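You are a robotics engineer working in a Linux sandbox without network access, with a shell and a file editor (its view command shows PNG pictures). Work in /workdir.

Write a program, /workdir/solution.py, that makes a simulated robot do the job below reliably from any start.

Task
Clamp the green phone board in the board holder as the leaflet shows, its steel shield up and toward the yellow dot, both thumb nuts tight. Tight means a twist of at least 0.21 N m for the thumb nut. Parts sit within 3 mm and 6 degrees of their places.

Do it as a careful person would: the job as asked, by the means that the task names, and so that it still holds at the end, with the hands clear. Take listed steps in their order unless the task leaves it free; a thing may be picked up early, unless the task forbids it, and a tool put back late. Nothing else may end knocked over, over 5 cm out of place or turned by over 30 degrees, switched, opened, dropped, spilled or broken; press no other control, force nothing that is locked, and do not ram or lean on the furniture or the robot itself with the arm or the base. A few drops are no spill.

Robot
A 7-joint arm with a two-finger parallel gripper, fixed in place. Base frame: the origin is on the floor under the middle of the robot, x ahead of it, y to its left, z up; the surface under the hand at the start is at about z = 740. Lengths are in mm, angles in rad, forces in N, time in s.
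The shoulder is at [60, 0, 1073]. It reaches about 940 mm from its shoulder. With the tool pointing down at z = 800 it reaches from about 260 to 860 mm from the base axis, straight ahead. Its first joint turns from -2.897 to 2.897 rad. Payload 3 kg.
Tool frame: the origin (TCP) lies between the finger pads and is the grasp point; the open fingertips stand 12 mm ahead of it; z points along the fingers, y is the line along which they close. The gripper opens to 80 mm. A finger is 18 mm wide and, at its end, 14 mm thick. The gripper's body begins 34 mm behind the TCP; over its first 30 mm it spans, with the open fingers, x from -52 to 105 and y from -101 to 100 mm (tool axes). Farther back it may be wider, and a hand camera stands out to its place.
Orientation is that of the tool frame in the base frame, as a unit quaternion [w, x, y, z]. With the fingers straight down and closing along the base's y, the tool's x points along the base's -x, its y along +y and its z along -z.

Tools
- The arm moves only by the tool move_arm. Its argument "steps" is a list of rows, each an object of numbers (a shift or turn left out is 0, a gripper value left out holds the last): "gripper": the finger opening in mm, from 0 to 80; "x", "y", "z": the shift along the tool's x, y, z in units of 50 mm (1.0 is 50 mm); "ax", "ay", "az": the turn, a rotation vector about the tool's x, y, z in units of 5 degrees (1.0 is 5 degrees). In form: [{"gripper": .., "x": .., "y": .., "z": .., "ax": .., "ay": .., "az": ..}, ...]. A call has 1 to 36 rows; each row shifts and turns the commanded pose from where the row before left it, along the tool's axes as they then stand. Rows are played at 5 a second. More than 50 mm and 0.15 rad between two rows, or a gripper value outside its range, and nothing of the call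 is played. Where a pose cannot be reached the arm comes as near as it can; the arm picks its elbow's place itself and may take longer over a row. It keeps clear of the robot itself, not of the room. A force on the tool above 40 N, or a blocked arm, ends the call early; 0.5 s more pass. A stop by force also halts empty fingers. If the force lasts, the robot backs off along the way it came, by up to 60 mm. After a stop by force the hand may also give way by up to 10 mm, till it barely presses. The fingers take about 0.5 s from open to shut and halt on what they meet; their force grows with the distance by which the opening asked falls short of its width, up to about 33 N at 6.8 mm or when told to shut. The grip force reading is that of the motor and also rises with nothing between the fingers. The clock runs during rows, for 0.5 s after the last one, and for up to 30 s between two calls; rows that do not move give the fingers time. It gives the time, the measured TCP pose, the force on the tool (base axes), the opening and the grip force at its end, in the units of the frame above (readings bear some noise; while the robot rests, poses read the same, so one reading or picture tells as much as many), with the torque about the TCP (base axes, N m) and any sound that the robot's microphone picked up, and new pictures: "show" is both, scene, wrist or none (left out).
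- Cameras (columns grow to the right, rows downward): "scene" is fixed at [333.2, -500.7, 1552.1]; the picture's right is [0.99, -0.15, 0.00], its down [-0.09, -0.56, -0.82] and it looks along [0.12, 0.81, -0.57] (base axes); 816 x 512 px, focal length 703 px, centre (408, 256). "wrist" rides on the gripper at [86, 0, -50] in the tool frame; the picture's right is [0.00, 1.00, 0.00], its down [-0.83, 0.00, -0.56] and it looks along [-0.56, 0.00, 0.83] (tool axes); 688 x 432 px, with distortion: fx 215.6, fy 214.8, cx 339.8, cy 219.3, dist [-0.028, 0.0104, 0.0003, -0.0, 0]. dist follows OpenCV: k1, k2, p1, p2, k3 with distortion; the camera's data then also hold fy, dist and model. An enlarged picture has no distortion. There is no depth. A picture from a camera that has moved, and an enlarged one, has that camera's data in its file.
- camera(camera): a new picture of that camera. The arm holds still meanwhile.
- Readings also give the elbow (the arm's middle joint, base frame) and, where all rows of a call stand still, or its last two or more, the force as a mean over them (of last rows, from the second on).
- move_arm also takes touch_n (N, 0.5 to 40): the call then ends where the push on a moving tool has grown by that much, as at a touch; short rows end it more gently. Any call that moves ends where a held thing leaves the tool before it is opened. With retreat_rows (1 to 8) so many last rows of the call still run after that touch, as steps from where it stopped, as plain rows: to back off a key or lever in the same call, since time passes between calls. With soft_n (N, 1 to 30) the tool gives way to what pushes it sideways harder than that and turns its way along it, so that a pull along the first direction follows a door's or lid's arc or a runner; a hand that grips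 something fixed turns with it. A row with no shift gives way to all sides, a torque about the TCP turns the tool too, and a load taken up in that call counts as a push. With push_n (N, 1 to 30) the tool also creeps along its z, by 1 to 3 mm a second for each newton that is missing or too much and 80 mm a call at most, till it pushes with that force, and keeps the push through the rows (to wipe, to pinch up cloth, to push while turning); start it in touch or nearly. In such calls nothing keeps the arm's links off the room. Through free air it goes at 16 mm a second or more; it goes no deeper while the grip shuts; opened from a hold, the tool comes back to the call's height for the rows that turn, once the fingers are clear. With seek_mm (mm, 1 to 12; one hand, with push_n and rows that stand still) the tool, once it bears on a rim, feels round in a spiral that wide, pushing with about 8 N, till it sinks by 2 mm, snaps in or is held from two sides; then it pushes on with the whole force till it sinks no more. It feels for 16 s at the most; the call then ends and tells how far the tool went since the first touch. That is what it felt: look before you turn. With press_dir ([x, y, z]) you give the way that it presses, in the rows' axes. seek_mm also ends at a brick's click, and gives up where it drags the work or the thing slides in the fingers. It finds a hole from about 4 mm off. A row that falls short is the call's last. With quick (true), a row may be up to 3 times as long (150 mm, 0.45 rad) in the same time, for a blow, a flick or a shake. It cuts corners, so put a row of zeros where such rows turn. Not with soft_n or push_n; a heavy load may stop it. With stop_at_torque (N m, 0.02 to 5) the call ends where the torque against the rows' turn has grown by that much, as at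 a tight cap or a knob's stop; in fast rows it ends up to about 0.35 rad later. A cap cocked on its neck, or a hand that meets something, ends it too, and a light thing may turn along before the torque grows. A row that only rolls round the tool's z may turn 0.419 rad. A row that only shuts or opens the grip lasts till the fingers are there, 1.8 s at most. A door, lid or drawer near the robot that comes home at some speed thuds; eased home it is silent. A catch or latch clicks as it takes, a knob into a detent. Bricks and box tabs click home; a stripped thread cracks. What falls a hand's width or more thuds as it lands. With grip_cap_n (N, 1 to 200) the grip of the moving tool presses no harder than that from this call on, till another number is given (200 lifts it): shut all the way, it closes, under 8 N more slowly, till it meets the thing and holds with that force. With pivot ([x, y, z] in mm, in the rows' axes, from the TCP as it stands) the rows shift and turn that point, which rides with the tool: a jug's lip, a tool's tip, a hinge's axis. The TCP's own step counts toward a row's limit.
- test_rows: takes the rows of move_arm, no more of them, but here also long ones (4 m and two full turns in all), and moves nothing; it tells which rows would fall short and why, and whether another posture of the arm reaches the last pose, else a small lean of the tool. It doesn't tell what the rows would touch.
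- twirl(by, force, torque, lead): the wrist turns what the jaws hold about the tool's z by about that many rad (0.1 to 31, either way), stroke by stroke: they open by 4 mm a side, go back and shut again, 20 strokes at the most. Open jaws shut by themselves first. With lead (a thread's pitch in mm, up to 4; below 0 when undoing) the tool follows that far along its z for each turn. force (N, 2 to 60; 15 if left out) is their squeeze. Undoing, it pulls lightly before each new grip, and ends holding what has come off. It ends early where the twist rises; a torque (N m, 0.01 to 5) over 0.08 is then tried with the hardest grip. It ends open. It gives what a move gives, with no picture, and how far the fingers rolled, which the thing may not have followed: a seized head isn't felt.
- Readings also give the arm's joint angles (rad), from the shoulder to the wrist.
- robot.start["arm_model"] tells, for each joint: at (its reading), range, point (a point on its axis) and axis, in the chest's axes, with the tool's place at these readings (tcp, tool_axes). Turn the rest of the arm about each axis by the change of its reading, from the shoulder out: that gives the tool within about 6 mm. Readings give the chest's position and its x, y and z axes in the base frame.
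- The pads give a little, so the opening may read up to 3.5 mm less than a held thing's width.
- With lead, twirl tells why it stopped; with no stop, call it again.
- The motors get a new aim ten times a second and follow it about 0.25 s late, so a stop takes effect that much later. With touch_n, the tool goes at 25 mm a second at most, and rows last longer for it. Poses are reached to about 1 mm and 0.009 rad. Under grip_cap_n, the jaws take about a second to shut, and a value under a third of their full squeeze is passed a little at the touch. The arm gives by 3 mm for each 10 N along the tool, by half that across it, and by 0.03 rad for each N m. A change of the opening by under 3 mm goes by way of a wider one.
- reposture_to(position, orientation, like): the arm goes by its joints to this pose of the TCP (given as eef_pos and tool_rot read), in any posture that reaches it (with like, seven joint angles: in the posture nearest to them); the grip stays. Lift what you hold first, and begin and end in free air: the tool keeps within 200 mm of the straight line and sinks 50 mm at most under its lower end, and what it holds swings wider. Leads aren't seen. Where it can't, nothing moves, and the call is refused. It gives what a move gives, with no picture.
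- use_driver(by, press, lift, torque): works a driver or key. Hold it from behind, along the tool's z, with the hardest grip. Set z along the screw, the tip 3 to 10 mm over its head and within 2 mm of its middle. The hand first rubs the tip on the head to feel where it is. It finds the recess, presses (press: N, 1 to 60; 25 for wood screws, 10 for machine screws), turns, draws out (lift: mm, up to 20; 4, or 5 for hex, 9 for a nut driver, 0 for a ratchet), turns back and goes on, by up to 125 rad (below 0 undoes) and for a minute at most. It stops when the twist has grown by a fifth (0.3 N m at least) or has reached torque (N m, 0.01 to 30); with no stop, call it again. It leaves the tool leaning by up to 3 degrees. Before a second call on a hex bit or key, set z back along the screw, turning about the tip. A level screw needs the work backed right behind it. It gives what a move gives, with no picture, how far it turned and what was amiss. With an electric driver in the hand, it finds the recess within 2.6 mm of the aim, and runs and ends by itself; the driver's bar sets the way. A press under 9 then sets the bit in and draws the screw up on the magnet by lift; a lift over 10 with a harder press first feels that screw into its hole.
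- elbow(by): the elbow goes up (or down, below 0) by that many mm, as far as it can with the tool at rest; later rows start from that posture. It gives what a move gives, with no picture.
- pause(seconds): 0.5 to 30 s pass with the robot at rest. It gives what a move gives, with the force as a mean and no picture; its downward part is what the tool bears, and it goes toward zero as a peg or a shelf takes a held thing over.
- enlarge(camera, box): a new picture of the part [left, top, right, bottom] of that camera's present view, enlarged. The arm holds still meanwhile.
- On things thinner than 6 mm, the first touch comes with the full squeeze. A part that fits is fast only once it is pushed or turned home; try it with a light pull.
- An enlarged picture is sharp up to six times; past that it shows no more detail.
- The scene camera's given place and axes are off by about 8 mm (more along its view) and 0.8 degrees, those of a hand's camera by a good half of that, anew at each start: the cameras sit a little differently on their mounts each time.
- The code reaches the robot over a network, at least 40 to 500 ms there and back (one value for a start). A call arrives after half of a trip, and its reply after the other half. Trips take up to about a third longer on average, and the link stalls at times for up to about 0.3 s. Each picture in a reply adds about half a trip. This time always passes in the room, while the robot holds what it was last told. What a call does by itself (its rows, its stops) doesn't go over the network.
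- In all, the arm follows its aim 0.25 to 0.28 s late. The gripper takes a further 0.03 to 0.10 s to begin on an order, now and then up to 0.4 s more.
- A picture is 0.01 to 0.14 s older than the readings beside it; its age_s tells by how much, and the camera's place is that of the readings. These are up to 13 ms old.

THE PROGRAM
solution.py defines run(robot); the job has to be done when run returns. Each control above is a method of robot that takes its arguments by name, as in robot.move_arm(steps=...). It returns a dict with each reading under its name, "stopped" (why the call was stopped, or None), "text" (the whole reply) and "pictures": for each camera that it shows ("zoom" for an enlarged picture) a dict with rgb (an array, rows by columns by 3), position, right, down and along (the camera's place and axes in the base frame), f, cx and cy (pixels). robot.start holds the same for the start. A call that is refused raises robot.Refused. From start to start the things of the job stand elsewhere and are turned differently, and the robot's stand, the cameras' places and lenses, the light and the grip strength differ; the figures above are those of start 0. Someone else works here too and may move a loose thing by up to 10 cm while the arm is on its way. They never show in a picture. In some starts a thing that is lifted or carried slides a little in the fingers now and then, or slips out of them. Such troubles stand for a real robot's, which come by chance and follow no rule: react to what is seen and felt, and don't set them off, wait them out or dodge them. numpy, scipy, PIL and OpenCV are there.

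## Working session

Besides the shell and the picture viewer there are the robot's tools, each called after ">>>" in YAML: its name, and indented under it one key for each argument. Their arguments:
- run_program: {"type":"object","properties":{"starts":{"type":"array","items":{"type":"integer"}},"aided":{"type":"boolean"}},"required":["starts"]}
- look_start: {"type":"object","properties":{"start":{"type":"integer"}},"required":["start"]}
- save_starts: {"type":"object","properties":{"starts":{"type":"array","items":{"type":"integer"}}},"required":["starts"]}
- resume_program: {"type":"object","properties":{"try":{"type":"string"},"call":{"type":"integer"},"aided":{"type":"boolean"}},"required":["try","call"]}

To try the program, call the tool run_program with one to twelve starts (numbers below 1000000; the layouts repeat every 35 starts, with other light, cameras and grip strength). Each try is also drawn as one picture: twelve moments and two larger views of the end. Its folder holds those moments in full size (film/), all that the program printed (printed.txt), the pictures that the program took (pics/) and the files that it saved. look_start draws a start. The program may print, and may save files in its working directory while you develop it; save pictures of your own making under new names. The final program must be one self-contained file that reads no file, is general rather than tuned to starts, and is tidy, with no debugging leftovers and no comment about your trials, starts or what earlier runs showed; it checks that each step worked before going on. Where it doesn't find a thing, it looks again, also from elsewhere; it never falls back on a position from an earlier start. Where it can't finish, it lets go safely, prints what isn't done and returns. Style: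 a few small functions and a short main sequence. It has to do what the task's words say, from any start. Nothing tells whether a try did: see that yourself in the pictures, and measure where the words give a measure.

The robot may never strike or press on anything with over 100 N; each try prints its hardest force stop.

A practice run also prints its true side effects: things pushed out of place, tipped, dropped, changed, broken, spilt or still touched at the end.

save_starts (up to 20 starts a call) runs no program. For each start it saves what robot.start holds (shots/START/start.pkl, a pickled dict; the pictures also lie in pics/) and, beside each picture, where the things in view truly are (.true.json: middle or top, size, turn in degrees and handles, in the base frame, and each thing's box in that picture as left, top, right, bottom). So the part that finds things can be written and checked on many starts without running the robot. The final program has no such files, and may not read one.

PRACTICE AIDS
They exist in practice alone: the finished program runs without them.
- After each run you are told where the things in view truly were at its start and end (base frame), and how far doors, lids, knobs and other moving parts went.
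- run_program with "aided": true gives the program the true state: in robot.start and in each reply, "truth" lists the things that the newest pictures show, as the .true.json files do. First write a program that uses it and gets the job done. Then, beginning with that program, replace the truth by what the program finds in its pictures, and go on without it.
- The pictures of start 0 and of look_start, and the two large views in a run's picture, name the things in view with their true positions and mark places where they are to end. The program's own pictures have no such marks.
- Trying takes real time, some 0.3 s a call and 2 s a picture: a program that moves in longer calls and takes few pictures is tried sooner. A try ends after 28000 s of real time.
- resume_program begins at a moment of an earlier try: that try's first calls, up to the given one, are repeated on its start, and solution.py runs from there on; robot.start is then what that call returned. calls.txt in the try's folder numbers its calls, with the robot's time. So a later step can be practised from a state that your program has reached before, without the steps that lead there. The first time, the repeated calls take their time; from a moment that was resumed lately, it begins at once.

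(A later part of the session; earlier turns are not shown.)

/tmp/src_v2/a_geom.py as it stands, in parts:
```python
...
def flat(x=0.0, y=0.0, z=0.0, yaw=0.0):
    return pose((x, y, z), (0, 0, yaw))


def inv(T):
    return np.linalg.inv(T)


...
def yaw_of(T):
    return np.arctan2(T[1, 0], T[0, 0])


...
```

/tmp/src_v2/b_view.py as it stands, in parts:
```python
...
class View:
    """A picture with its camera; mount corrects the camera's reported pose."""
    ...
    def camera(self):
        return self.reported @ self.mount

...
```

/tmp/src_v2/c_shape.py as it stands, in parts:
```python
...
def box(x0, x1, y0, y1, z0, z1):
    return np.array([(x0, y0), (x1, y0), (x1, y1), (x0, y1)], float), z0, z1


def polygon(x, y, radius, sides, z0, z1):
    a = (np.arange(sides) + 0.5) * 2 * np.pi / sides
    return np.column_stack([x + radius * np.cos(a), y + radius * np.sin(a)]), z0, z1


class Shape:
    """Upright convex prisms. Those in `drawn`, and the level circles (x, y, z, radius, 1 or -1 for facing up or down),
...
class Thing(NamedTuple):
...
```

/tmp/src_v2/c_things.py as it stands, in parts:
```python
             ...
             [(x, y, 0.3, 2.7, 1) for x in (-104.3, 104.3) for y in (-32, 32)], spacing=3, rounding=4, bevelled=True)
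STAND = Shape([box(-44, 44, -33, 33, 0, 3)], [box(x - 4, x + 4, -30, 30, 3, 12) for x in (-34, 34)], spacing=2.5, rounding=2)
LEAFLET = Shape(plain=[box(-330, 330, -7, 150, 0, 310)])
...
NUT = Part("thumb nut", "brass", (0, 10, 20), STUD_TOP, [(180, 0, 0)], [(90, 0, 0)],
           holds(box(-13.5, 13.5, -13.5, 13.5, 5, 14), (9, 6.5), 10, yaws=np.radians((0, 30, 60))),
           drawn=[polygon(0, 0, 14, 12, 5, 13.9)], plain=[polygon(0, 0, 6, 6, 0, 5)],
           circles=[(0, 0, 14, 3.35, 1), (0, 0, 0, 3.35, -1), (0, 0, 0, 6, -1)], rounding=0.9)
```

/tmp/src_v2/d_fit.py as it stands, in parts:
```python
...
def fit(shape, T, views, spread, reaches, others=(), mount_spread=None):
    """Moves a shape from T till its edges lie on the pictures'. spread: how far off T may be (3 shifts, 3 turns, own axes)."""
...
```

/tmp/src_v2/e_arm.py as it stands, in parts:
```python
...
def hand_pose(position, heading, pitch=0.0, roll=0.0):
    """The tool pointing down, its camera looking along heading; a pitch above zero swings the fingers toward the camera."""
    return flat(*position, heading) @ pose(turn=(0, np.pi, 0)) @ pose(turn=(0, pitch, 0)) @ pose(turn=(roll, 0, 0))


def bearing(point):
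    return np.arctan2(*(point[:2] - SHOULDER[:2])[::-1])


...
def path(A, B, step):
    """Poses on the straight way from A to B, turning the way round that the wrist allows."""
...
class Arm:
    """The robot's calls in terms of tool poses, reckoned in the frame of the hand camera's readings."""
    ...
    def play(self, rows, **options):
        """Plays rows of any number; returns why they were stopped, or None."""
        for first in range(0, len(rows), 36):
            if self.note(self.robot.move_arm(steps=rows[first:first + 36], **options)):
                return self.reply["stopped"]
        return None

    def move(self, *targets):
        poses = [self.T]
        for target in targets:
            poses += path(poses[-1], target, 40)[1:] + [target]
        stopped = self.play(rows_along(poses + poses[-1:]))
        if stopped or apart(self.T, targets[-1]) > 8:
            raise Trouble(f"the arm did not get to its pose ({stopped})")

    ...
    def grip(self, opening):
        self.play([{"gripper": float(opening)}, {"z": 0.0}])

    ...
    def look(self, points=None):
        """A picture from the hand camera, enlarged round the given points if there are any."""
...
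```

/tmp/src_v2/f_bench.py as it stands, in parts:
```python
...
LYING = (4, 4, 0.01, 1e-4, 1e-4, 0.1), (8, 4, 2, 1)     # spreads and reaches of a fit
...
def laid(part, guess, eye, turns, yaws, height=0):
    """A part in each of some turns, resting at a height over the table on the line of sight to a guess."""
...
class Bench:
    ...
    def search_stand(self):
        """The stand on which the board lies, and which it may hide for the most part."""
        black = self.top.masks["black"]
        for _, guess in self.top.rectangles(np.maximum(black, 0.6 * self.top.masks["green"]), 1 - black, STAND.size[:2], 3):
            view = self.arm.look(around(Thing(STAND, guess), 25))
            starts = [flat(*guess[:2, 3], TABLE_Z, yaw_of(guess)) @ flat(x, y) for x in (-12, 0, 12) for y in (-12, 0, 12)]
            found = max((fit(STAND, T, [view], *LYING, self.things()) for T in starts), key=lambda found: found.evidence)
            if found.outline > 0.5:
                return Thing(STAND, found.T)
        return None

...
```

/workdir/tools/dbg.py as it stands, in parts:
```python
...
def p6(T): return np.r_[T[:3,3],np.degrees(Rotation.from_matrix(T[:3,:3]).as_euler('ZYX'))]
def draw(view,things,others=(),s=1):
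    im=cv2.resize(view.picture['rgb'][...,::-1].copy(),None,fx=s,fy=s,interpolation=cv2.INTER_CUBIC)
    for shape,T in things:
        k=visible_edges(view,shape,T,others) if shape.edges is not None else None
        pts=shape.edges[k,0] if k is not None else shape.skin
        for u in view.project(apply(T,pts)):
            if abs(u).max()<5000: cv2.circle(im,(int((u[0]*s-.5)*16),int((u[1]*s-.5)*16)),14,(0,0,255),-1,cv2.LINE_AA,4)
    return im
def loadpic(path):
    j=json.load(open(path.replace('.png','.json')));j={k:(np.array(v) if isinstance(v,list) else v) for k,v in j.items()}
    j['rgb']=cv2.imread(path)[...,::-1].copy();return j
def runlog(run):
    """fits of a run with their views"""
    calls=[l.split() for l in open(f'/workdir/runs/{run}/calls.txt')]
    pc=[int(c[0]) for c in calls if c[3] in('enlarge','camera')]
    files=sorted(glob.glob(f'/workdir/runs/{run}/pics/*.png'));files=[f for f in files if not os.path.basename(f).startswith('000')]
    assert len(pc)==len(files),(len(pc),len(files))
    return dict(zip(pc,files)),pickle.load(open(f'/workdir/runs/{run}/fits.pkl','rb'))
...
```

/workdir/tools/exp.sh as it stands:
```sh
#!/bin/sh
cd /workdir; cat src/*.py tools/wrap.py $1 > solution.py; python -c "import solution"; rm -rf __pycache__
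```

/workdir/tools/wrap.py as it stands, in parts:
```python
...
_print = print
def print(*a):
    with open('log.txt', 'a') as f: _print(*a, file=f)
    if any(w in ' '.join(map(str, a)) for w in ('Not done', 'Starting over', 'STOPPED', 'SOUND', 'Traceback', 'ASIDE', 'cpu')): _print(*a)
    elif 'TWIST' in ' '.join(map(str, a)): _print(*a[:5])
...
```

```bash
cd /workdir && python - <<'E'
import re
p='src/c_things.py';s=open(p).read()
s=s.replace("STAND = Shape([box(-44, 44, -33, 33, 0, 3)], [box(x - 4, x + 4, -30, 30, 3, 12) for x in (-34, 34)], spacing=2.5, rounding=2)",
"STAND = Shape([box(-44.9, 44.9, -33.9, 33.9, 0, 3), box(-38, -30, -30, 30, 3, 12), box(30, 38, -30, 30, 3, 12)], spacing=2.5, rounding=2)")
s=s.replace("plain=[polygon(0, 0, 6, 6, 0, 5)]","plain=[polygon(0, 0, 8, 12, 0, 5)]").replace("(0, 0, 0, 6, -1)","(0, 0, 0, 8, -1)")
open(p,'w').write(s)
p='src/f_bench.py';s=open(p).read()
s=s.replace("for x in (-12, 0, 12) for y in (-12, 0, 12)]","for x in (-7, 0, 7) for y in (-7, 0, 7)]").replace("if found.outline > 0.5:\n                return Thing(STAND","if found.outline > 0.45:\n                return Thing(STAND")
open(p,'w').write(s)
E
cat > tools/t1.py <<'E'
exec(open('/workdir/tools/dbg.py').read())
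run='014_start18';files,log=runlog(run)
base=[e for e in log if e['name']=='base'][-1]['r'][0]
ims=[]
for c in (350,352,373,375):
    es=[e for e in log if e['call']==c]
    if not es: print(c,'none');continue
    v=View(loadpic(files[c]),es[0]['r'][-1],es[0]['opening'])
    g=base@flat(-137.5,-134,-2)
    st=laid(NUT,g,v.camera[:3,3],[(np.pi,0,0)],NUT.lookalikes)
    F=sorted([fit(NUT,T,[v],*LYING) for T in st],key=lambda f:-f.evidence)
    print(c,p6(inv(base)@F[0].T),F[0][1:4])
    ims.append(draw(v,[(NUT,F[0].T)]))
cv2.imwrite('/tmp/n.png',np.vstack([np.hstack(ims[:2]),np.hstack(ims[2:4])]) if len(ims)==4 else np.hstack(ims))
# evidence of accepted fits
from collections import defaultdict
D=defaultdict(list)
for r in sorted(glob.glob('/workdir/runs/014_*')):
    files,log=runlog(os.path.basename(r))
    by=defaultdict(list)
    for e in log:
        if e['name'] not in('base','stand') and min(e['r'][1:3])>.58: by[e['call']].append(e)
    for c,es in by.items():
        e=max(es,key=lambda e:e['r'][3]);D[e['name']].append((round(e['r'][3]),os.path.basename(r)[9:],c))
for n,d in D.items(): print(n,len(d),sorted(d)[:14],'median',np.median([x[0] for x in d]))
E
OMP_NUM_THREADS=1 OPENBLAS_NUM_THREADS=1 python tools/t1.py
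```

```text
350 [-137.23 -134.34    1.9    13.29   -0.   -180.  ] (np.float64(0.697016213919909), np.float64(0.9210496124880037), np.float64(61.94911310379509))
352 [-137.69 -134.01    1.9    10.93    0.    180.  ] (np.float64(0.7657938249451135), np.float64(0.9409950370627884), np.float64(77.07535259189895))
373 [-136.95 -134.39    1.9    12.37   -0.    180.  ] (np.float64(0.8071978035526415), np.float64(0.8703923126791365), np.float64(65.69131032924338))
375 [-137.18 -133.85    1.9    11.86   -0.    180.  ] (np.float64(0.7601421157572372), np.float64(0.944993794799092), np.float64(72.38011717779132))
jaw block 147 [(55, '15', 73), (56, '14', 52), (57, '18', 46), (58, '1', 82), (60, '3', 47), (61, '19', 49), (61, '2', 63), (62, '15', 104), (62, '16', 49), (63, '3', 77), (65, '9', 78), (67, '14', 83), (70, '17', 77), (71, '7', 47)] median 105.0
phone board 127 [(33, '18', 108), (36, '18', 52), (36, '18', 79), (36, '18', 90), (41, '18', 24), (55, '18', 159), (89, '7', 96), (108, '3', 97), (109, '1', 410), (115, '7', 339), (116, '6', 107), (118, '3', 95), (118, '7', 117), (120, '14', 115)] median 155.0
clamp bar 269 [(7, '19', 142), (8, '19', 161), (8, '19', 183), (17, '19', 139), (19, '19', 160), (45, '18', 253), (48, '6', 143), (48, '7', 202), (49, '1', 163), (49, '3', 177), (49, '9', 188), (50, '15', 173), (50, '15', 223), (50, '16', 218)] median 82.0
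thumb nut 417 [(5, '18', 358), (5, '18', 366), (27, '18', 350), (28, '18', 392), (28, '18', 404), (29, '18', 411), (29, '7', 279), (30, '7', 281), (31, '18', 380), (31, '18', 418), (33, '18', 373), (35, '18', 111), (35, '7', 272), (37, '18', 258)] median 57.0
```

View /tmp/n.png

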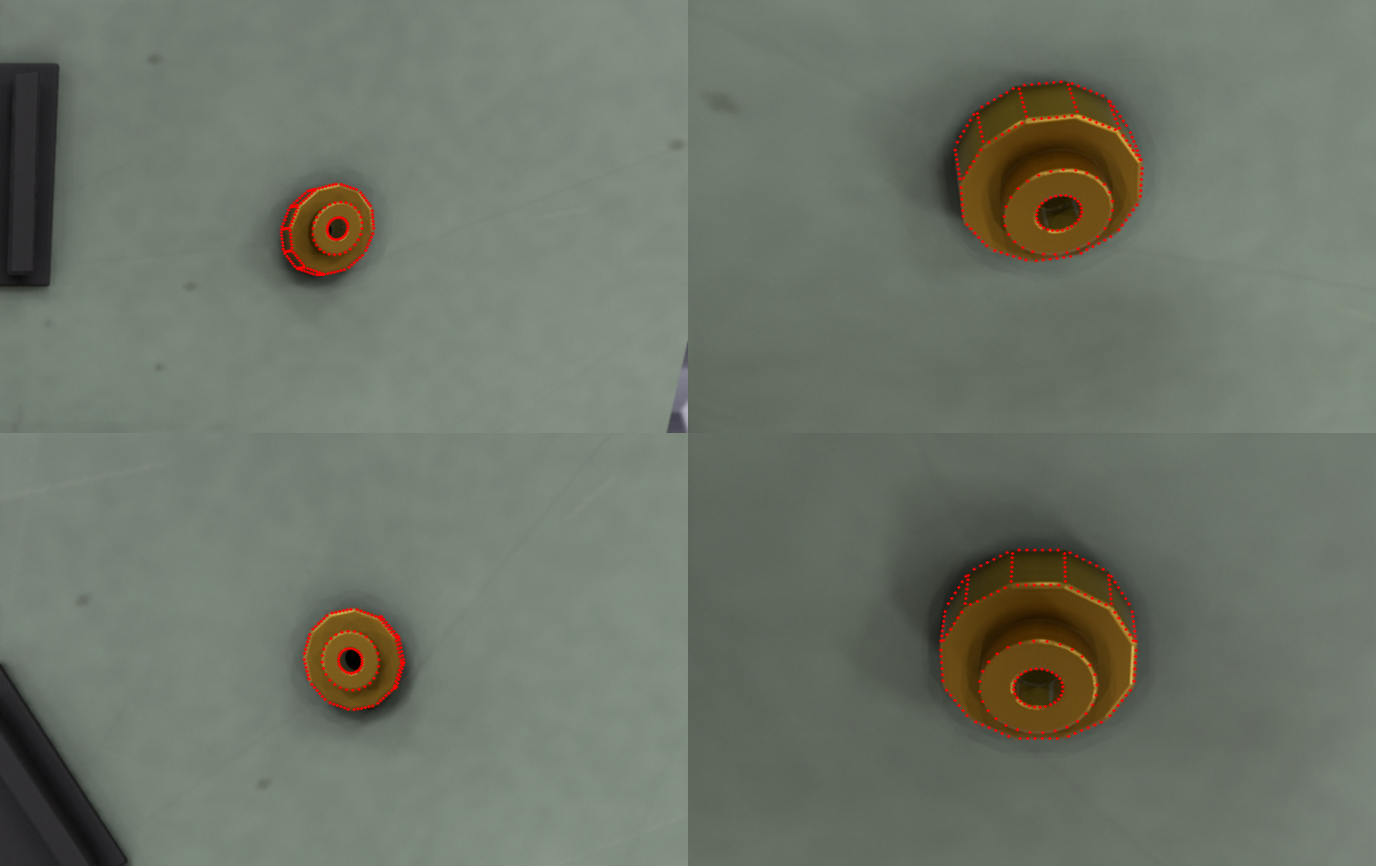

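```bash
cd /workdir && grep -h -E "TWIST|twirl|nut height" runs/014_start3/log.txt | cut -c1-700; echo; grep -h "TWIST" runs/014_start{1,2,6,7,9,14,15,16,17}/log.txt | cut -c13-300
```

```text
[207  293.9]  nut height 6.21 guess 6.28 q=0.82/0.96
[209  295.3]  twirl 13.998 6 None
[212  351.0]  nut height 4.18 guess 3.98 q=0.85/0.96
[214  352.3]  twirl 13.998 6 None
[217  407.8]  nut height 1.7 guess 1.95 q=0.82/0.77
[220  410.4]  twirl 10.437 6 the twist at the wrist rose to the torque asked for
[223  460.4]  nut height -0.02 guess 0.04 q=0.84/0.79
[270  499.8] TWIST 0.252 ff 21.8  |25.6 -0.13 |25.5 0.23 0.04 |25.4 0.36 0.25 0.21 0.19 |25.9 0.33 0.1 0.11 0.15 |26.7 0.28 0.27 0.18 0.14 |27.0 0.15 |27.4 0.08 |27.5 0.03 |27.4 0.0 |26.8 0.01 |26.2 -0.15 |25.6 -0.11 |25.8 0.33 0.22 0.1 0.27 |26.3 0.24 0.14 0.2 0.13 |26.7 0.17 |27.4 0.18 0.04 |27.5 0.06 |27.4 0.03 |26.8 0.04 |26.4 -0.06 |25.6 -0.13 |25.7 0.23 0.26 0.22 0.2
[273  504.3]  nut height 0.02 guess -0.02 q=0.83/0.78
[299  540.4]  nut height 6.05 guess 6.39 q=0.82/0.96
[302  542.9]  twirl 13.998 6 None
[305  598.3]  nut height 3.59 guess 3.82 q=0.84/0.96
[310  603.3]  twirl 13.998 6 None
[313  658.5]  nut height 1.57 guess 1.36 q=0.84/0.79
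[316  661.0]  twirl 9.983 6 the twist at the wrist rose to the torque asked for
[319  711.2]  nut height 0.04 guess 0 q=0.81/0.76
[364  749.0] TWIST 0.235 ff 21.6  |25.6 0.28 0.13 0.19 0.23 |26.1 0.17 |26.7 0.23 0.17 0.14 0.1 |27.4 0.18 0.1 |27.3 0.13 |27.2 0.06 |27.1 0.05 |26.5 -0.06 |25.8 -0.1 |25.6 0.35 0.11 0.15 0.16 |25.9 0.28 0.14 0.14 0.2 |26.8 0.13 |27.0 0.15 |27.3 0.16 |27.4 0.11 |27.1 0.05 |26.7 -0.03 |26.1 -0.01 |25.9 0.07 |25.9 0.31 0.17 0.29 0.17 |26.4 0.29 0.15 0.18 0.15 |27.0 0.22 0.11
[367  754.3]  nut height 0.04 guess 0.04 q=0.82/0.77
[369  755.6]  twirl 4.817 4 the twist at the wrist rose to the torque asked for
[372  790.0]  nut height -0.14 guess 0 q=0.83/0.78
[414  824.5] TWIST 0.258 ff 22.0  |25.6 -0.1 |25.6 0.27 0.21 0.21 0.17 |26.2 0.19 0.16 |27.0 0.22 0.09 |27.4 0.17 |27.5 0.12 |27.4 0.03 |27.0 0.03 |26.7 -0.06 |25.6 -0.14 |25.5 0.3 0.1 0.23 0.4 |26.0 0.32 0.13 0.13 0.1 |26.7 0.21 0.17 0.1 |27.4 0.15 |27.3 0.08 |27.2 0.07 |27.1 -0.06 |26.3 -0.07 |26.1 -0.11 |25.6 0.22 0.06 |25.9 0.23 0.18 0.11 |26.6 0.25 0.18 0.1
[417  828.9]  nut height -0.07 guess -0.14 q=0.84/0.79

 TWIST 0.295 ff 25.3  |25.4 -0.12 |25.4 0.32 0.2 0.17 0.16 |25.4 0.42 0.18 0.09 0.22 |25.4 0.48 0.34 0.14 0.22 |26.2 0.27 0.28 0.22 0.15 |26.8 0.34 0.15 0.13 0.12 |27.0 0.15 |27.5 0.19 0.05 |27.5 0.14 |27.3 0.03 |26.7 -0.02 |26.0 -0.1 |25.6 0.23 0.21 0.13 0.06 |26.0 0.37 0.28 0.08 0.15 |
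 TWIST 0.292 ff 25.2  |25.4 0.25 0.11 0.17 |25.4 0.31 0.03 |25.4 0.43 0.26 0.26 0.22 |25.8 0.35 0.14 0.17 0.16 |26.6 0.25 0.13 0.15 |27.1 0.21 0.08 |27.0 0.2 0.04 |27.2 0.15 |27.0 0.13 |27.0 0.02 |26.5 -0.06 |25.4 -0.16 |26.0 0.36 0.21 0.23 0.17 |26.3 0.24 0.17 0.04 |26.6 0.23 0.09 |27.1
 TWIST 0.408 ff 38.1  |26.7 0.11 |25.7 0.01 |25.2 0.18 0.09 |25.2 0.31 0.16 0.16 0.16 |25.2 0.38 0.24 0.16 0.26 |25.3 0.31 0.31 0.26 0.2 |25.3 0.52 0.48 0.24 0.39
 TWIST 0.562 ff 44.4  |25.1 -0.1 |25.0 0.35 0.12 0.21 0.08 |25.0 0.46 0.16 0.09 0.05 |25.0 0.36 0.42 0.17 0.21 |25.0 0.57 0.1 0.47 0.07 |25.1 0.66 0.48 0.63 0.48
 TWIST 0.332 ff 40.7  |26.8 0.24 0.1 |26.8 0.12 |26.1 0.01 |25.6 -0.14 |25.1 0.27 -0.01 |25.1 0.38 0.29 0.06 -0.09 |25.1 0.43 0.04 0.04 |25.1 0.6 0.13 0.35 0.25
 TWIST 0.34 ff 40.9  |26.0 0.05 |25.4 0.08 |25.3 0.14 |25.3 0.32 0.09 0.09 |25.3 0.36 0.22 0.07 0.14 |25.3 0.53 0.36 0.15 0.32
 TWIST 0.368 ff 35.7  |25.3 0.3 0.22 0.08 0.14 |25.3 0.39 0.04 0.14 0.19 |25.3 0.47 0.22 0.2 0.3 |25.3 0.52 0.17 0.37 0.41
 TWIST 0.355 ff 35.5  |25.5 0.3 0.21 0.2 0.22 |25.5 0.4 0.22 0.08 0.22 |25.5 0.54 0.42 0.06 0.17 |25.9 0.47 0.47 0.31 0.17
 TWIST 0.35 ff 43.1  |26.0 0.33 0.25 0.15 0.27 |25.8 0.3 0.2 0.24 0.18 |26.0 0.56 0.37 0.16 0.31
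 TWIST 0.338 ff 42.7  |27.0 0.32 0.14 0.17 0.15 |27.0 0.37 0.14 0.09 0.19 |27.4 0.17 |27.4 0.2 0.05 |26.9 0.1 |26.6 -0.05 |25.9 -0.17 |25.2 0.21 0.15 -0.08 |25.2 0.46 0.31 0.32 0.26
 TWIST 0.332 ff 31.5  |26.7 0.38 0.25 0.15 0.07 |27.1 0.28 0.18 -0.01 |27.2 0.22 0.07 |27.1 0.18 0.0 |26.9 0.08 |25.9 0.0 |25.8 0.06 |25.2 0.38 0.31 0.36 0.28
 TWIST 0.29 ff 32.4  |26.9 0.11 |27.2 0.12 |26.5 -0.06 |25.5 -0.09 |25.5 0.29 0.08 -0.01 |25.5 0.36 0.36 0.26 0.04 |25.5 0.5 0.18 0.11 0.19 |26.1 0.34 0.29 0.17 0.26 |26.8 0.31 0.39 0.06 0.3 |26.6 0.28 0.23 0.25 0.14 |27.0 0.27 0.14 0.03 |27.0 0.13 |26.8 0.11 |26.8 0.03 |26.1 -0.08 |25.3
 TWIST 0.32 ff 35.7  |27.0 0.09 |26.4 0.01 |25.7 -0.17 |25.5 0.29 0.17 0.14 0.13 |25.5 0.41 0.36 0.36 0.15
 TWIST 0.342 ff 35.7  |26.6 0.28 0.32 0.3 0.16 |26.6 0.37 0.36 0.08 0.18 |26.7 0.45 0.23 0.31 0.08 |27.0 0.33 0.21 0.08 0.18 |27.3 0.29 0.24 0.18 0.16 |27.3 0.25 -0.01 |27.0 0.12 |26.6 0.02 |25.6 -0.07 |25.3 0.32 0.04 0.18 0.04 |25.3 0.57 0.3 0.41 0.09
 TWIST 0.322 ff 30.7  |25.8 0.44 0.4 0.01 0.34 |25.9 0.46 0.28 0.08 0.16 |26.4 0.41 0.2 0.27 0.11 |27.0 0.38 0.07 0.23 -0.04 |26.8 0.3 0.15 0.13 0.14 |26.8 0.2 -0.05 |27.0 0.07 |26.6 0.03 |25.9 -0.06 |25.4 0.24 0.0 |25.8 0.43 0.15 0.14 0.21 |26.2 0.45 0.12 0.39 0.23 |27.1 0.38 0.36 0.24 
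 TWIST 0.338 ff 31.2  |25.4 0.28 0.15 0.04 |25.4 0.41 0.19 0.22 0.09 |25.4 0.55 0.34 0.27 0.19
 TWIST 0.378 ff 41.2  |25.5 0.25 0.13 0.04 |25.5 0.35 0.05 0.09 |25.5 0.43 0.12 0.09 0.06 |25.5 0.45 0.37 0.43 0.26
 TWIST 0.438 ff 41.2  |25.4 0.25 0.08 |25.4 0.34 0.25 0.1 0.01 |25.4 0.38 0.24 0.22 0.24 |25.4 0.42 0.26 0.24 0.06 |25.5 0.6 0.5 0.31 0.34
```

```bash
cd /workdir && for f in tools/e1.py tools/e2.py tools/e3.py; do echo "## $f"; cat $f; done; tail -30 runs/013_start1/log.txt | cut -c1-400; grep -n -E "twirl|TWIST" runs/014_start2/log.txt | cut -c1-120; grep -n -E "twirl" runs/014_start3/calls.txt | cut -c1-120; sed -n 218,226p runs/014_start3/calls.txt | cut -c1-160
```

```text
## tools/e1.py

def run(robot):
    r = robot.camera(camera="wrist")
    print(r.get('truth')); print(robot.start.keys())
    robot.start['pictures'] = r['pictures']
    arm = Arm(robot); arm.mount = pose((1.47,-2.3,5.91), np.radians((-0.21,0.03,0.05)))
    arm.look()
    base = flat(523.55,523.52,752,np.radians(-44.81)); seat = base@flat(-72,0,21.7)
    def st(tag): print(tag, round(arm.reply['time'],1), 'yaw', round(np.degrees(yaw_of(arm.T)),1), 'w', arm.opening, 'ff', arm.reply['finger_force'], 'F', arm.reply['force'], arm.reply.get('mean force'), 'T', arm.reply['ft_torque'], arm.reply['stopped'])
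    def yaw():
        r = robot.camera(camera="wrist")
        print('  truth', [t for t in r.get('truth', []) if 'nut' in t['name']])
    h0 = bearing(seat[:3,3])+np.pi/4
    for k in range(13):
        goal = hand_pose((*seat[:2,3], seat[2,3]+17), h0 + np.radians(5*k))
        arm.grip(36); arm.move(goal)
        arm.grip(0); arm.note(robot.pause(seconds=0.5)); st('grip')
        arm.note(robot.pause(seconds=0.5)); st('    ')
    yaw()
## tools/e2.py

def run(robot):
    r = robot.camera(camera="wrist")
    robot.start['pictures'] = r['pictures']
    arm = Arm(robot); arm.mount = pose((1.47,-2.3,5.91), np.radians((-0.21,0.03,0.05)))
    arm.look()
    base = flat(523.55,523.52,752,np.radians(-44.81)); seat = base@flat(-72,0,21.7)
    def st(tag): print(tag, round(arm.reply['time'],1), 'yaw', round(np.degrees(yaw_of(arm.T)),1), 'w', arm.opening, 'F', arm.reply['force'], 'T', arm.reply['ft_torque'], (arm.reply['stopped'] or '')[:60])
    def yaw():
        r = robot.camera(camera="wrist")
        y = [t['yaw'] for t in r.get('truth', []) if 'nut' in t['name'] and t['centre'][0] < 500][0]
        print('  truth', y); return y
    y = yaw()
    for step, lim in ((0.2, 0.3), (0.5, 0.3), (0.5, 0.4), (1, 0.4), (1, 0.5), (2, 0.6), (4, 0.8)):
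        h = (y + 22.5) % 45 + 90
        goal = hand_pose((*seat[:2,3], seat[2,3]+17), np.radians(h))
        arm.grip(36); arm.move(goal); arm.grip(0); st('grip')
        arm.play([{"az": step}] * int(round(8 / step) if step > 0.3 else 30), stop_at_torque=lim); st(f'  turn {step} {lim}')
        arm.note(robot.pause(seconds=0.5)); st('     ')
        y = yaw()
    h = (y + 22.5) % 45 + 90
    goal = hand_pose((*seat[:2,3], seat[2,3]+17), np.radians(h))
    arm.grip(36); arm.move(goal); arm.grip(0); st('grip')
    for k in range(12):
        arm.play([{"az": -1}] * 2); st('undo'); yaw()
    for k in range(16):
        arm.play([{"az": 1}] * 2); st('do'); yaw()
## tools/e3.py

def run(robot):
    arm = Arm(robot)
    aim = [arm.T]
    def go(target, still=2, step=40, **k):
        arm.play(rows_along(path(aim[0], target, step)) + [{"z": 0.0}] * still, **k); aim[0] = target
        return np.r_[(arm.T - target)[:3, 3], np.degrees(turn_of(arm.T @ inv(target)))]
    for P in (hand_pose((379, 591, 830), 1.9), hand_pose((640, 400, 830), 0.3, 0.3)):
        print('far   ', go(P))
        print('still ', go(P))
        for k in range(3):
            print('down  ', go(raised(P, -25)))
            print('still ', go(raised(P, -25)))
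            print('feel  ', go(raised(P, -50), 0, 4, touch_n=4))
            print('still ', go(raised(P, -50)))
            print('up    ', go(P))
        print('slow  ', go(raised(P, -25), 0, 2))
        print('slow  ', go(raised(P, -50), 0, 2))
        for k in range(4):
            print('x 0.5 ', go(flat(0.5 * (k + 1)) @ raised(P, -50)))
        go(P)
up     [ 2.2   0.5   0.3   0.03 -0.16 -0.06]
slow   [-0.3  -0.8  -0.5   0.03 -0.16 -0.06]
slow   [ 0.6   0.2  -0.5   0.03 -0.16 -0.06]
x 0.5  [ 0.5  -0.9  -0.7   0.03 -0.16 -0.06]
x 0.5  [ 0.   -0.9  -0.7   0.03 -0.16 -0.06]
x 0.5  [ 0.7  -0.6  -0.7   0.03 -0.16 -0.06]
x 0.5  [ 0.2  -0.6  -0.6   0.03 -0.16 -0.06]
far    [ 1.8   0.3  -0.4   0.05  0.03  0.13]
still  [ 1.8   0.4  -0.4   0.05  0.03  0.13]
down   [ 1.3  -0.4  -0.4   0.05  0.03  0.13]
still  [ 1.3  -0.3  -0.2   0.05  0.03  0.13]
feel   [ 1.3  -0.6  -0.1   0.05  0.03  0.13]
still  [ 1.3  -0.6   0.    0.05  0.03  0.13]
up     [-2.    0.2   0.4   0.05  0.03  0.13]
down   [-0.4  -0.7   1.2   0.05  0.03  0.13]
still  [-0.3  -0.7   1.3   0.05  0.03  0.13]
feel   [ 0.2  -0.8   0.3   0.05  0.03  0.13]
still  [ 0.3  -0.8   0.5   0.05  0.03  0.13]
up     [ 1.1  -0.4   0.8   0.05  0.03  0.13]
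down   [1.1  0.   0.   0.05 0.03 0.13]
still  [1.3  0.   0.2  0.05 0.03 0.13]
feel   [ 2.1  -0.4   0.    0.05  0.03  0.13]
still  [2.   0.1  0.5  0.05 0.03 0.13]
up     [ 0.1   0.9  -1.2   0.05  0.03  0.13]
slow   [ 2.4   0.7  -0.2   0.05  0.03  0.13]
slow   [2.7  0.4  0.8  0.05 0.03 0.13]
x 0.5  [ 2.3  -0.7   1.8   0.05  0.03  0.13]
x 0.5  [ 2.5  -0.2   1.    0.05  0.03  0.13]
x 0.5  [2.6  0.3  1.5  0.05 0.03 0.13]
x 0.5  [2.1  0.3  1.5  0.05 0.03 0.13]
107:[227  333.2]  twirl 13.998 6 None
110:[235  396.2]  twirl 13.998 6 None
113:[241  456.8]  twirl 10.524 6 the twist at the wrist rose to the torque asked for
116:[269  534.7] TWIST 0.408 ff 38.1  |26.7 0.11 |25.7 0.01 |25.2 0.18 0.09 |25.2 0.31 0.16 0.16 0.16 |25.2 0.38 0.24 0.
134:[304  583.1]  twirl 13.998 6 None
137:[310  644.0]  twirl 13.998 6 None
140:[316  705.8]  twirl 10.245 6 the twist at the wrist rose to the torque asked for
143:[345  785.0] TWIST 0.562 ff 44.4  |25.1 -0.1 |25.0 0.35 0.12 0.21 0.08 |25.0 0.46 0.16 0.09 0.05 |25.0 0.36 0.42 0.1
209:209 346.0 s twirl
214:214 402.9 s twirl
220:220 457.5 s twirl
302:302 593.4 s twirl
310:310 653.6 s twirl
316:316 708.3 s twirl
369:369 785.4 s twirl
218 409.2 s move_arm
219 410.4 s move_arm
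220 457.5 s twirl
221 458.5 s move_arm
222 460.4 s move_arm
223 460.5 s enlarge
224 463.0 s move_arm
225 464.2 s move_arm
226 465.4 s move_arm
```

```bash
cd /workdir && head -3 runs/014_start2/log.txt | cut -c1-250; grep -E "SEATED" runs/014_start2/log.txt | cut -c1-150; cat > tools/e4.py <<'E'

def run(robot):
    r = robot.camera(camera="wrist")
    robot.start['pictures'] = r['pictures']
    arm = Arm(robot)
    arm.look()
    here = arm.T[:3, 3].copy()
    def nut():
        r = robot.camera(camera="wrist")
        ts = [t for t in r.get('truth', []) if 'nut' in t['name']]
        t = min(ts, key=lambda t: np.linalg.norm(np.array(t['centre']) - here))
        return t
    t = nut(); _print(t, here)
    def series(n):
        out = [arm.reply['ft_torque'][2]]
        for _ in range(n):
            arm.play([{"az": 0.0}]); out.append(arm.reply['ft_torque'][2])
        return out
    def regrip(back):
        y = nut()['yaw']
        h = (y - np.degrees(bearing(here)) - 45 - back) % 45 + np.degrees(bearing(here)) + 45 + back
        arm.grip(38); arm.move(hand_pose(here, np.radians(h))); arm.grip(0)
        _print('regrip', round(h, 1), y, arm.opening, arm.reply['finger_force'])
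    regrip(0)
    for k in range(6):
        arm.play([{"az": -2.0}]); s = series(3); _print('undo', round(np.degrees(yaw_of(arm.T)), 1), nut()['yaw'], arm.opening, s)
    for k in range(26):
        arm.play([{"az": 0.8 if k > 3 else 2}]); y = nut()['yaw']; s = series(8)
        _print('do', round(np.degrees(yaw_of(arm.T)), 1), y, nut()['yaw'], arm.opening, s, round(np.mean(s[1:]), 3))
        if np.mean(s[1:]) > 0.5: break
E
tools/exp.sh tools/e4.py
```

```text
[ 17   31.0] base [594.85 522.74 752.   -44.78  -0.     0.  ] mount [ 3.45  5.12 -0.62  0.07 -0.37  0.25] leaflet [  0.   175.   -12.     3.44   0.   -24.06]
[ 29   36.3] survey jaw block [('block', 235, -36, -12, -2), ('block', -86, 86, -12, 102), ('board', -3, -167, 0, -3), ('p bar', 101, -156, -12, 115), ('p bar', 181, -191, -12, -2), ('b nut', 164, -24, -12, 54), ('b nut', -4, -60, -12, 58)] stand [  
[ 29   36.3]  grasp jaw block 2.3 (array([ -0. ,  -0. ,  14.6, -90. ,   0. , 180. ]), 62)
[ 63   92.2] SEATED jaw block [69.88 -0.36  0.    0.06 -0.1   0.24] q=0.76/0.71
[ 93  145.1] SEATED jaw block [-70.65   0.94   0.4  179.76  -0.4    0.  ] q=0.91/0.86
[131  196.9] SEATED phone board [ 0.27  0.32 11.77  0.08 -0.03  0.39] q=0.85/0.80
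[164  244.1] SEATED clamp bar [70.32 -0.28 14.28  0.13 -0.47  0.23] q=0.92/0.87
[193  286.2] SEATED clamp bar [ -69.27    0.41   14.32 -179.89    0.61    0.01] q=0.93/0.88
[220  325.3] SEATED thumb nut [-72.11  -0.07  27.84  55.37  -0.08  -0.52] q=0.84/0.98
[297  575.1] SEATED thumb nut [ 72.04  -0.66  27.92 115.06   0.02  -0.03] q=0.82/0.99
```

>>> resume_program:
  try: "014_start2"
  call: 241
  aided: true

```text
start 2: the program ran to its end; ended at 742 s after 323 calls; force stops 0; side effects: bc nut1 is still touched; picture: runs/015_start2/film.png
truly, at the start (base frame, mm): jaw block middle [593.0, 645.0, 749.0], turned 57.0 degrees; clamp bar middle [555.0, 342.0, 744.0], turned 70.0 degrees; jaw block middle [734.0, 332.0, 749.0], turned -47.0 degrees; clamp bar middle [587.0, 261.0, 744.0], turned -47.0 degrees; green phone board middle [474.0, 407.0, 755.0], turned -48.0 degrees; thumb nut middle [548.0, 484.0, 747.0], turned 28.0 degrees; thumb nut middle [693.0, 391.0, 747.0], turned 174.0 degrees
truly, at the end (base frame, mm): jaw block middle [544.0, 573.0, 761.0], turned 136.0 degrees; clamp bar middle [545.0, 572.0, 770.0], turned 135.0 degrees; jaw block middle [644.0, 474.0, 761.0], turned -45.0 degrees; clamp bar middle [644.0, 474.0, 770.0], turned -45.0 degrees; green phone board middle [595.0, 523.0, 767.0], turned -45.0 degrees; thumb nut middle [548.0, 484.0, 747.0], turned 28.0 degrees; thumb nut middle [543.0, 574.0, 780.0], turned 126.0 degrees; board holder leaflet middle [829.0, 672.0, 873.0], turned -41.0 degrees
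0 26.8 [-0.01, 0.0, -0.06, -0.02]
undo -31.0 -167.0 26.8 [0.0, 0.03, -0.02, 0.05]
undo -20.7 -156.0 26.8 [-0.02, 0.0, 0.01, 0.01]
undo -11.1 -147.0 26.8 [-0.02, 0.05, 0.0, 0.01]
do -20.7 -157.0 -157.0 26.8 [0.02, 0.02, 0.0, 0.05, -0.03, -0.01, 0.03, 0.02, -0.01] 0.009
do -30.9 -167.0 -167.0 26.8 [0.06, 0.04, 0.04, 0.02, 0.02, 0.0, 0.01, 0.03, -0.01] 0.019
do -40.9 -177.0 -177.0 26.8 [0.08, 0.01, 0.04, 0.01, -0.01, 0.02, -0.01, 0.05, 0.01] 0.015
do -51.0 173.0 173.0 26.8 [0.08, 0.06, 0.07, 0.04, 0.01, 0.04, 0.01, 0.04, 0.01] 0.035
do -54.8 170.0 170.0 26.8 [0.09, 0.08, 0.09, 0.08, 0.05, 0.05, 0.02, -0.02, 0.01] 0.045
do -58.9 166.0 165.0 26.8 [0.12, 0.14, -0.01, 0.12, -0.03, 0.06, -0.07, 0.06, -0.07] 0.025
do -62.9 162.0 162.0 26.8 [0.11, 0.16, -0.07, 0.11, -0.01, 0.01, 0.14, -0.05, 0.14] 0.054
do -66.7 158.0 158.0 26.8 [0.21, 0.05, -0.05, 0.11, 0.13, -0.03, -0.05, 0.15, 0.05] 0.045
do -70.8 154.0 154.0 26.8 [0.32, 0.06, -0.02, 0.22, 0.13, -0.16, -0.1, 0.03, 0.14] 0.037
do -74.9 152.0 151.0 27.1 [0.33, 0.01, 0.13, 0.09, 0.14, -0.13, -0.13, -0.05, 0.06] 0.015
do -78.8 151.0 152.0 26.9 [0.2, 0.07, -0.04, -0.06, 0.05, -0.01, 0.08, 0.11, 0.1] 0.038
do -83.2 151.0 152.0 26.6 [0.16, -0.13, -0.11, -0.24, -0.19, -0.27, -0.23, -0.23, -0.22] -0.202
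do -87.0 152.0 153.0 26.1 [0.09, 0.02, -0.02, -0.15, -0.22, -0.03, -0.12, -0.14, -0.17] -0.104
do -91.0 153.0 155.0 25.4 [-0.07, -0.09, -0.16, -0.19, -0.19, -0.01, -0.09, -0.21, -0.01] -0.119
do -94.9 153.0 153.0 25.3 [0.11, 0.15, -0.07, -0.08, 0.19, -0.01, -0.08, -0.08, 0.15] 0.021
do -98.8 149.0 149.0 25.7 [0.33, 0.35, 0.25, 0.28, 0.24, 0.25, 0.12, 0.17, 0.05] 0.214
do -102.6 146.0 146.0 25.7 [0.47, 0.23, 0.21, 0.1, 0.07, 0.19, 0.21, 0.03, 0.16] 0.15
do -106.6 142.0 142.0 25.7 [0.4, 0.18, 0.04, 0.28, 0.07, 0.07, 0.06, 0.21, 0.09] 0.125
do -110.6 139.0 138.0 25.7 [0.58, 0.43, 0.33, 0.18, 0.06, 0.1, 0.02, -0.04, 0.05] 0.141
do -114.3 136.0 135.0 25.7 [0.43, 0.51, 0.43, 0.38, 0.39, 0.33, 0.19, 0.1, 0.23] 0.32
do -118.2 132.0 131.0 25.7 [0.71, 0.46, 0.21, 0.48, 0.24, 0.35, 0.28, 0.27, 0.19] 0.31
do -122.3 129.0 128.0 25.5 [0.65, 0.61, 0.26, 0.48, 0.3, 0.43, 0.15, 0.49, 0.17] 0.361
do -126.3 128.0 127.0 25.9 [0.66, 0.42, 0.48, 0.1, 0.15, 0.39, 0.28, 0.14, 0.19] 0.269
do -130.6 127.0 126.0 26.3 [0.62, 0.45, 0.36, 0.19, 0.05, 0.28, 0.17, 0.14, 0.35] 0.249
do -134.5 126.0 126.0 26.4 [0.39, 0.09, 0.39, 0.0, 0.22, 0.04, 0.32, 0.04, 0.34] 0.18
do -138.6 126.0 126.0 26.7 [0.56, 0.13, 0.05, -0.02, -0.04, 0.04, 0.2, 0.11, 0.22] 0.086
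```

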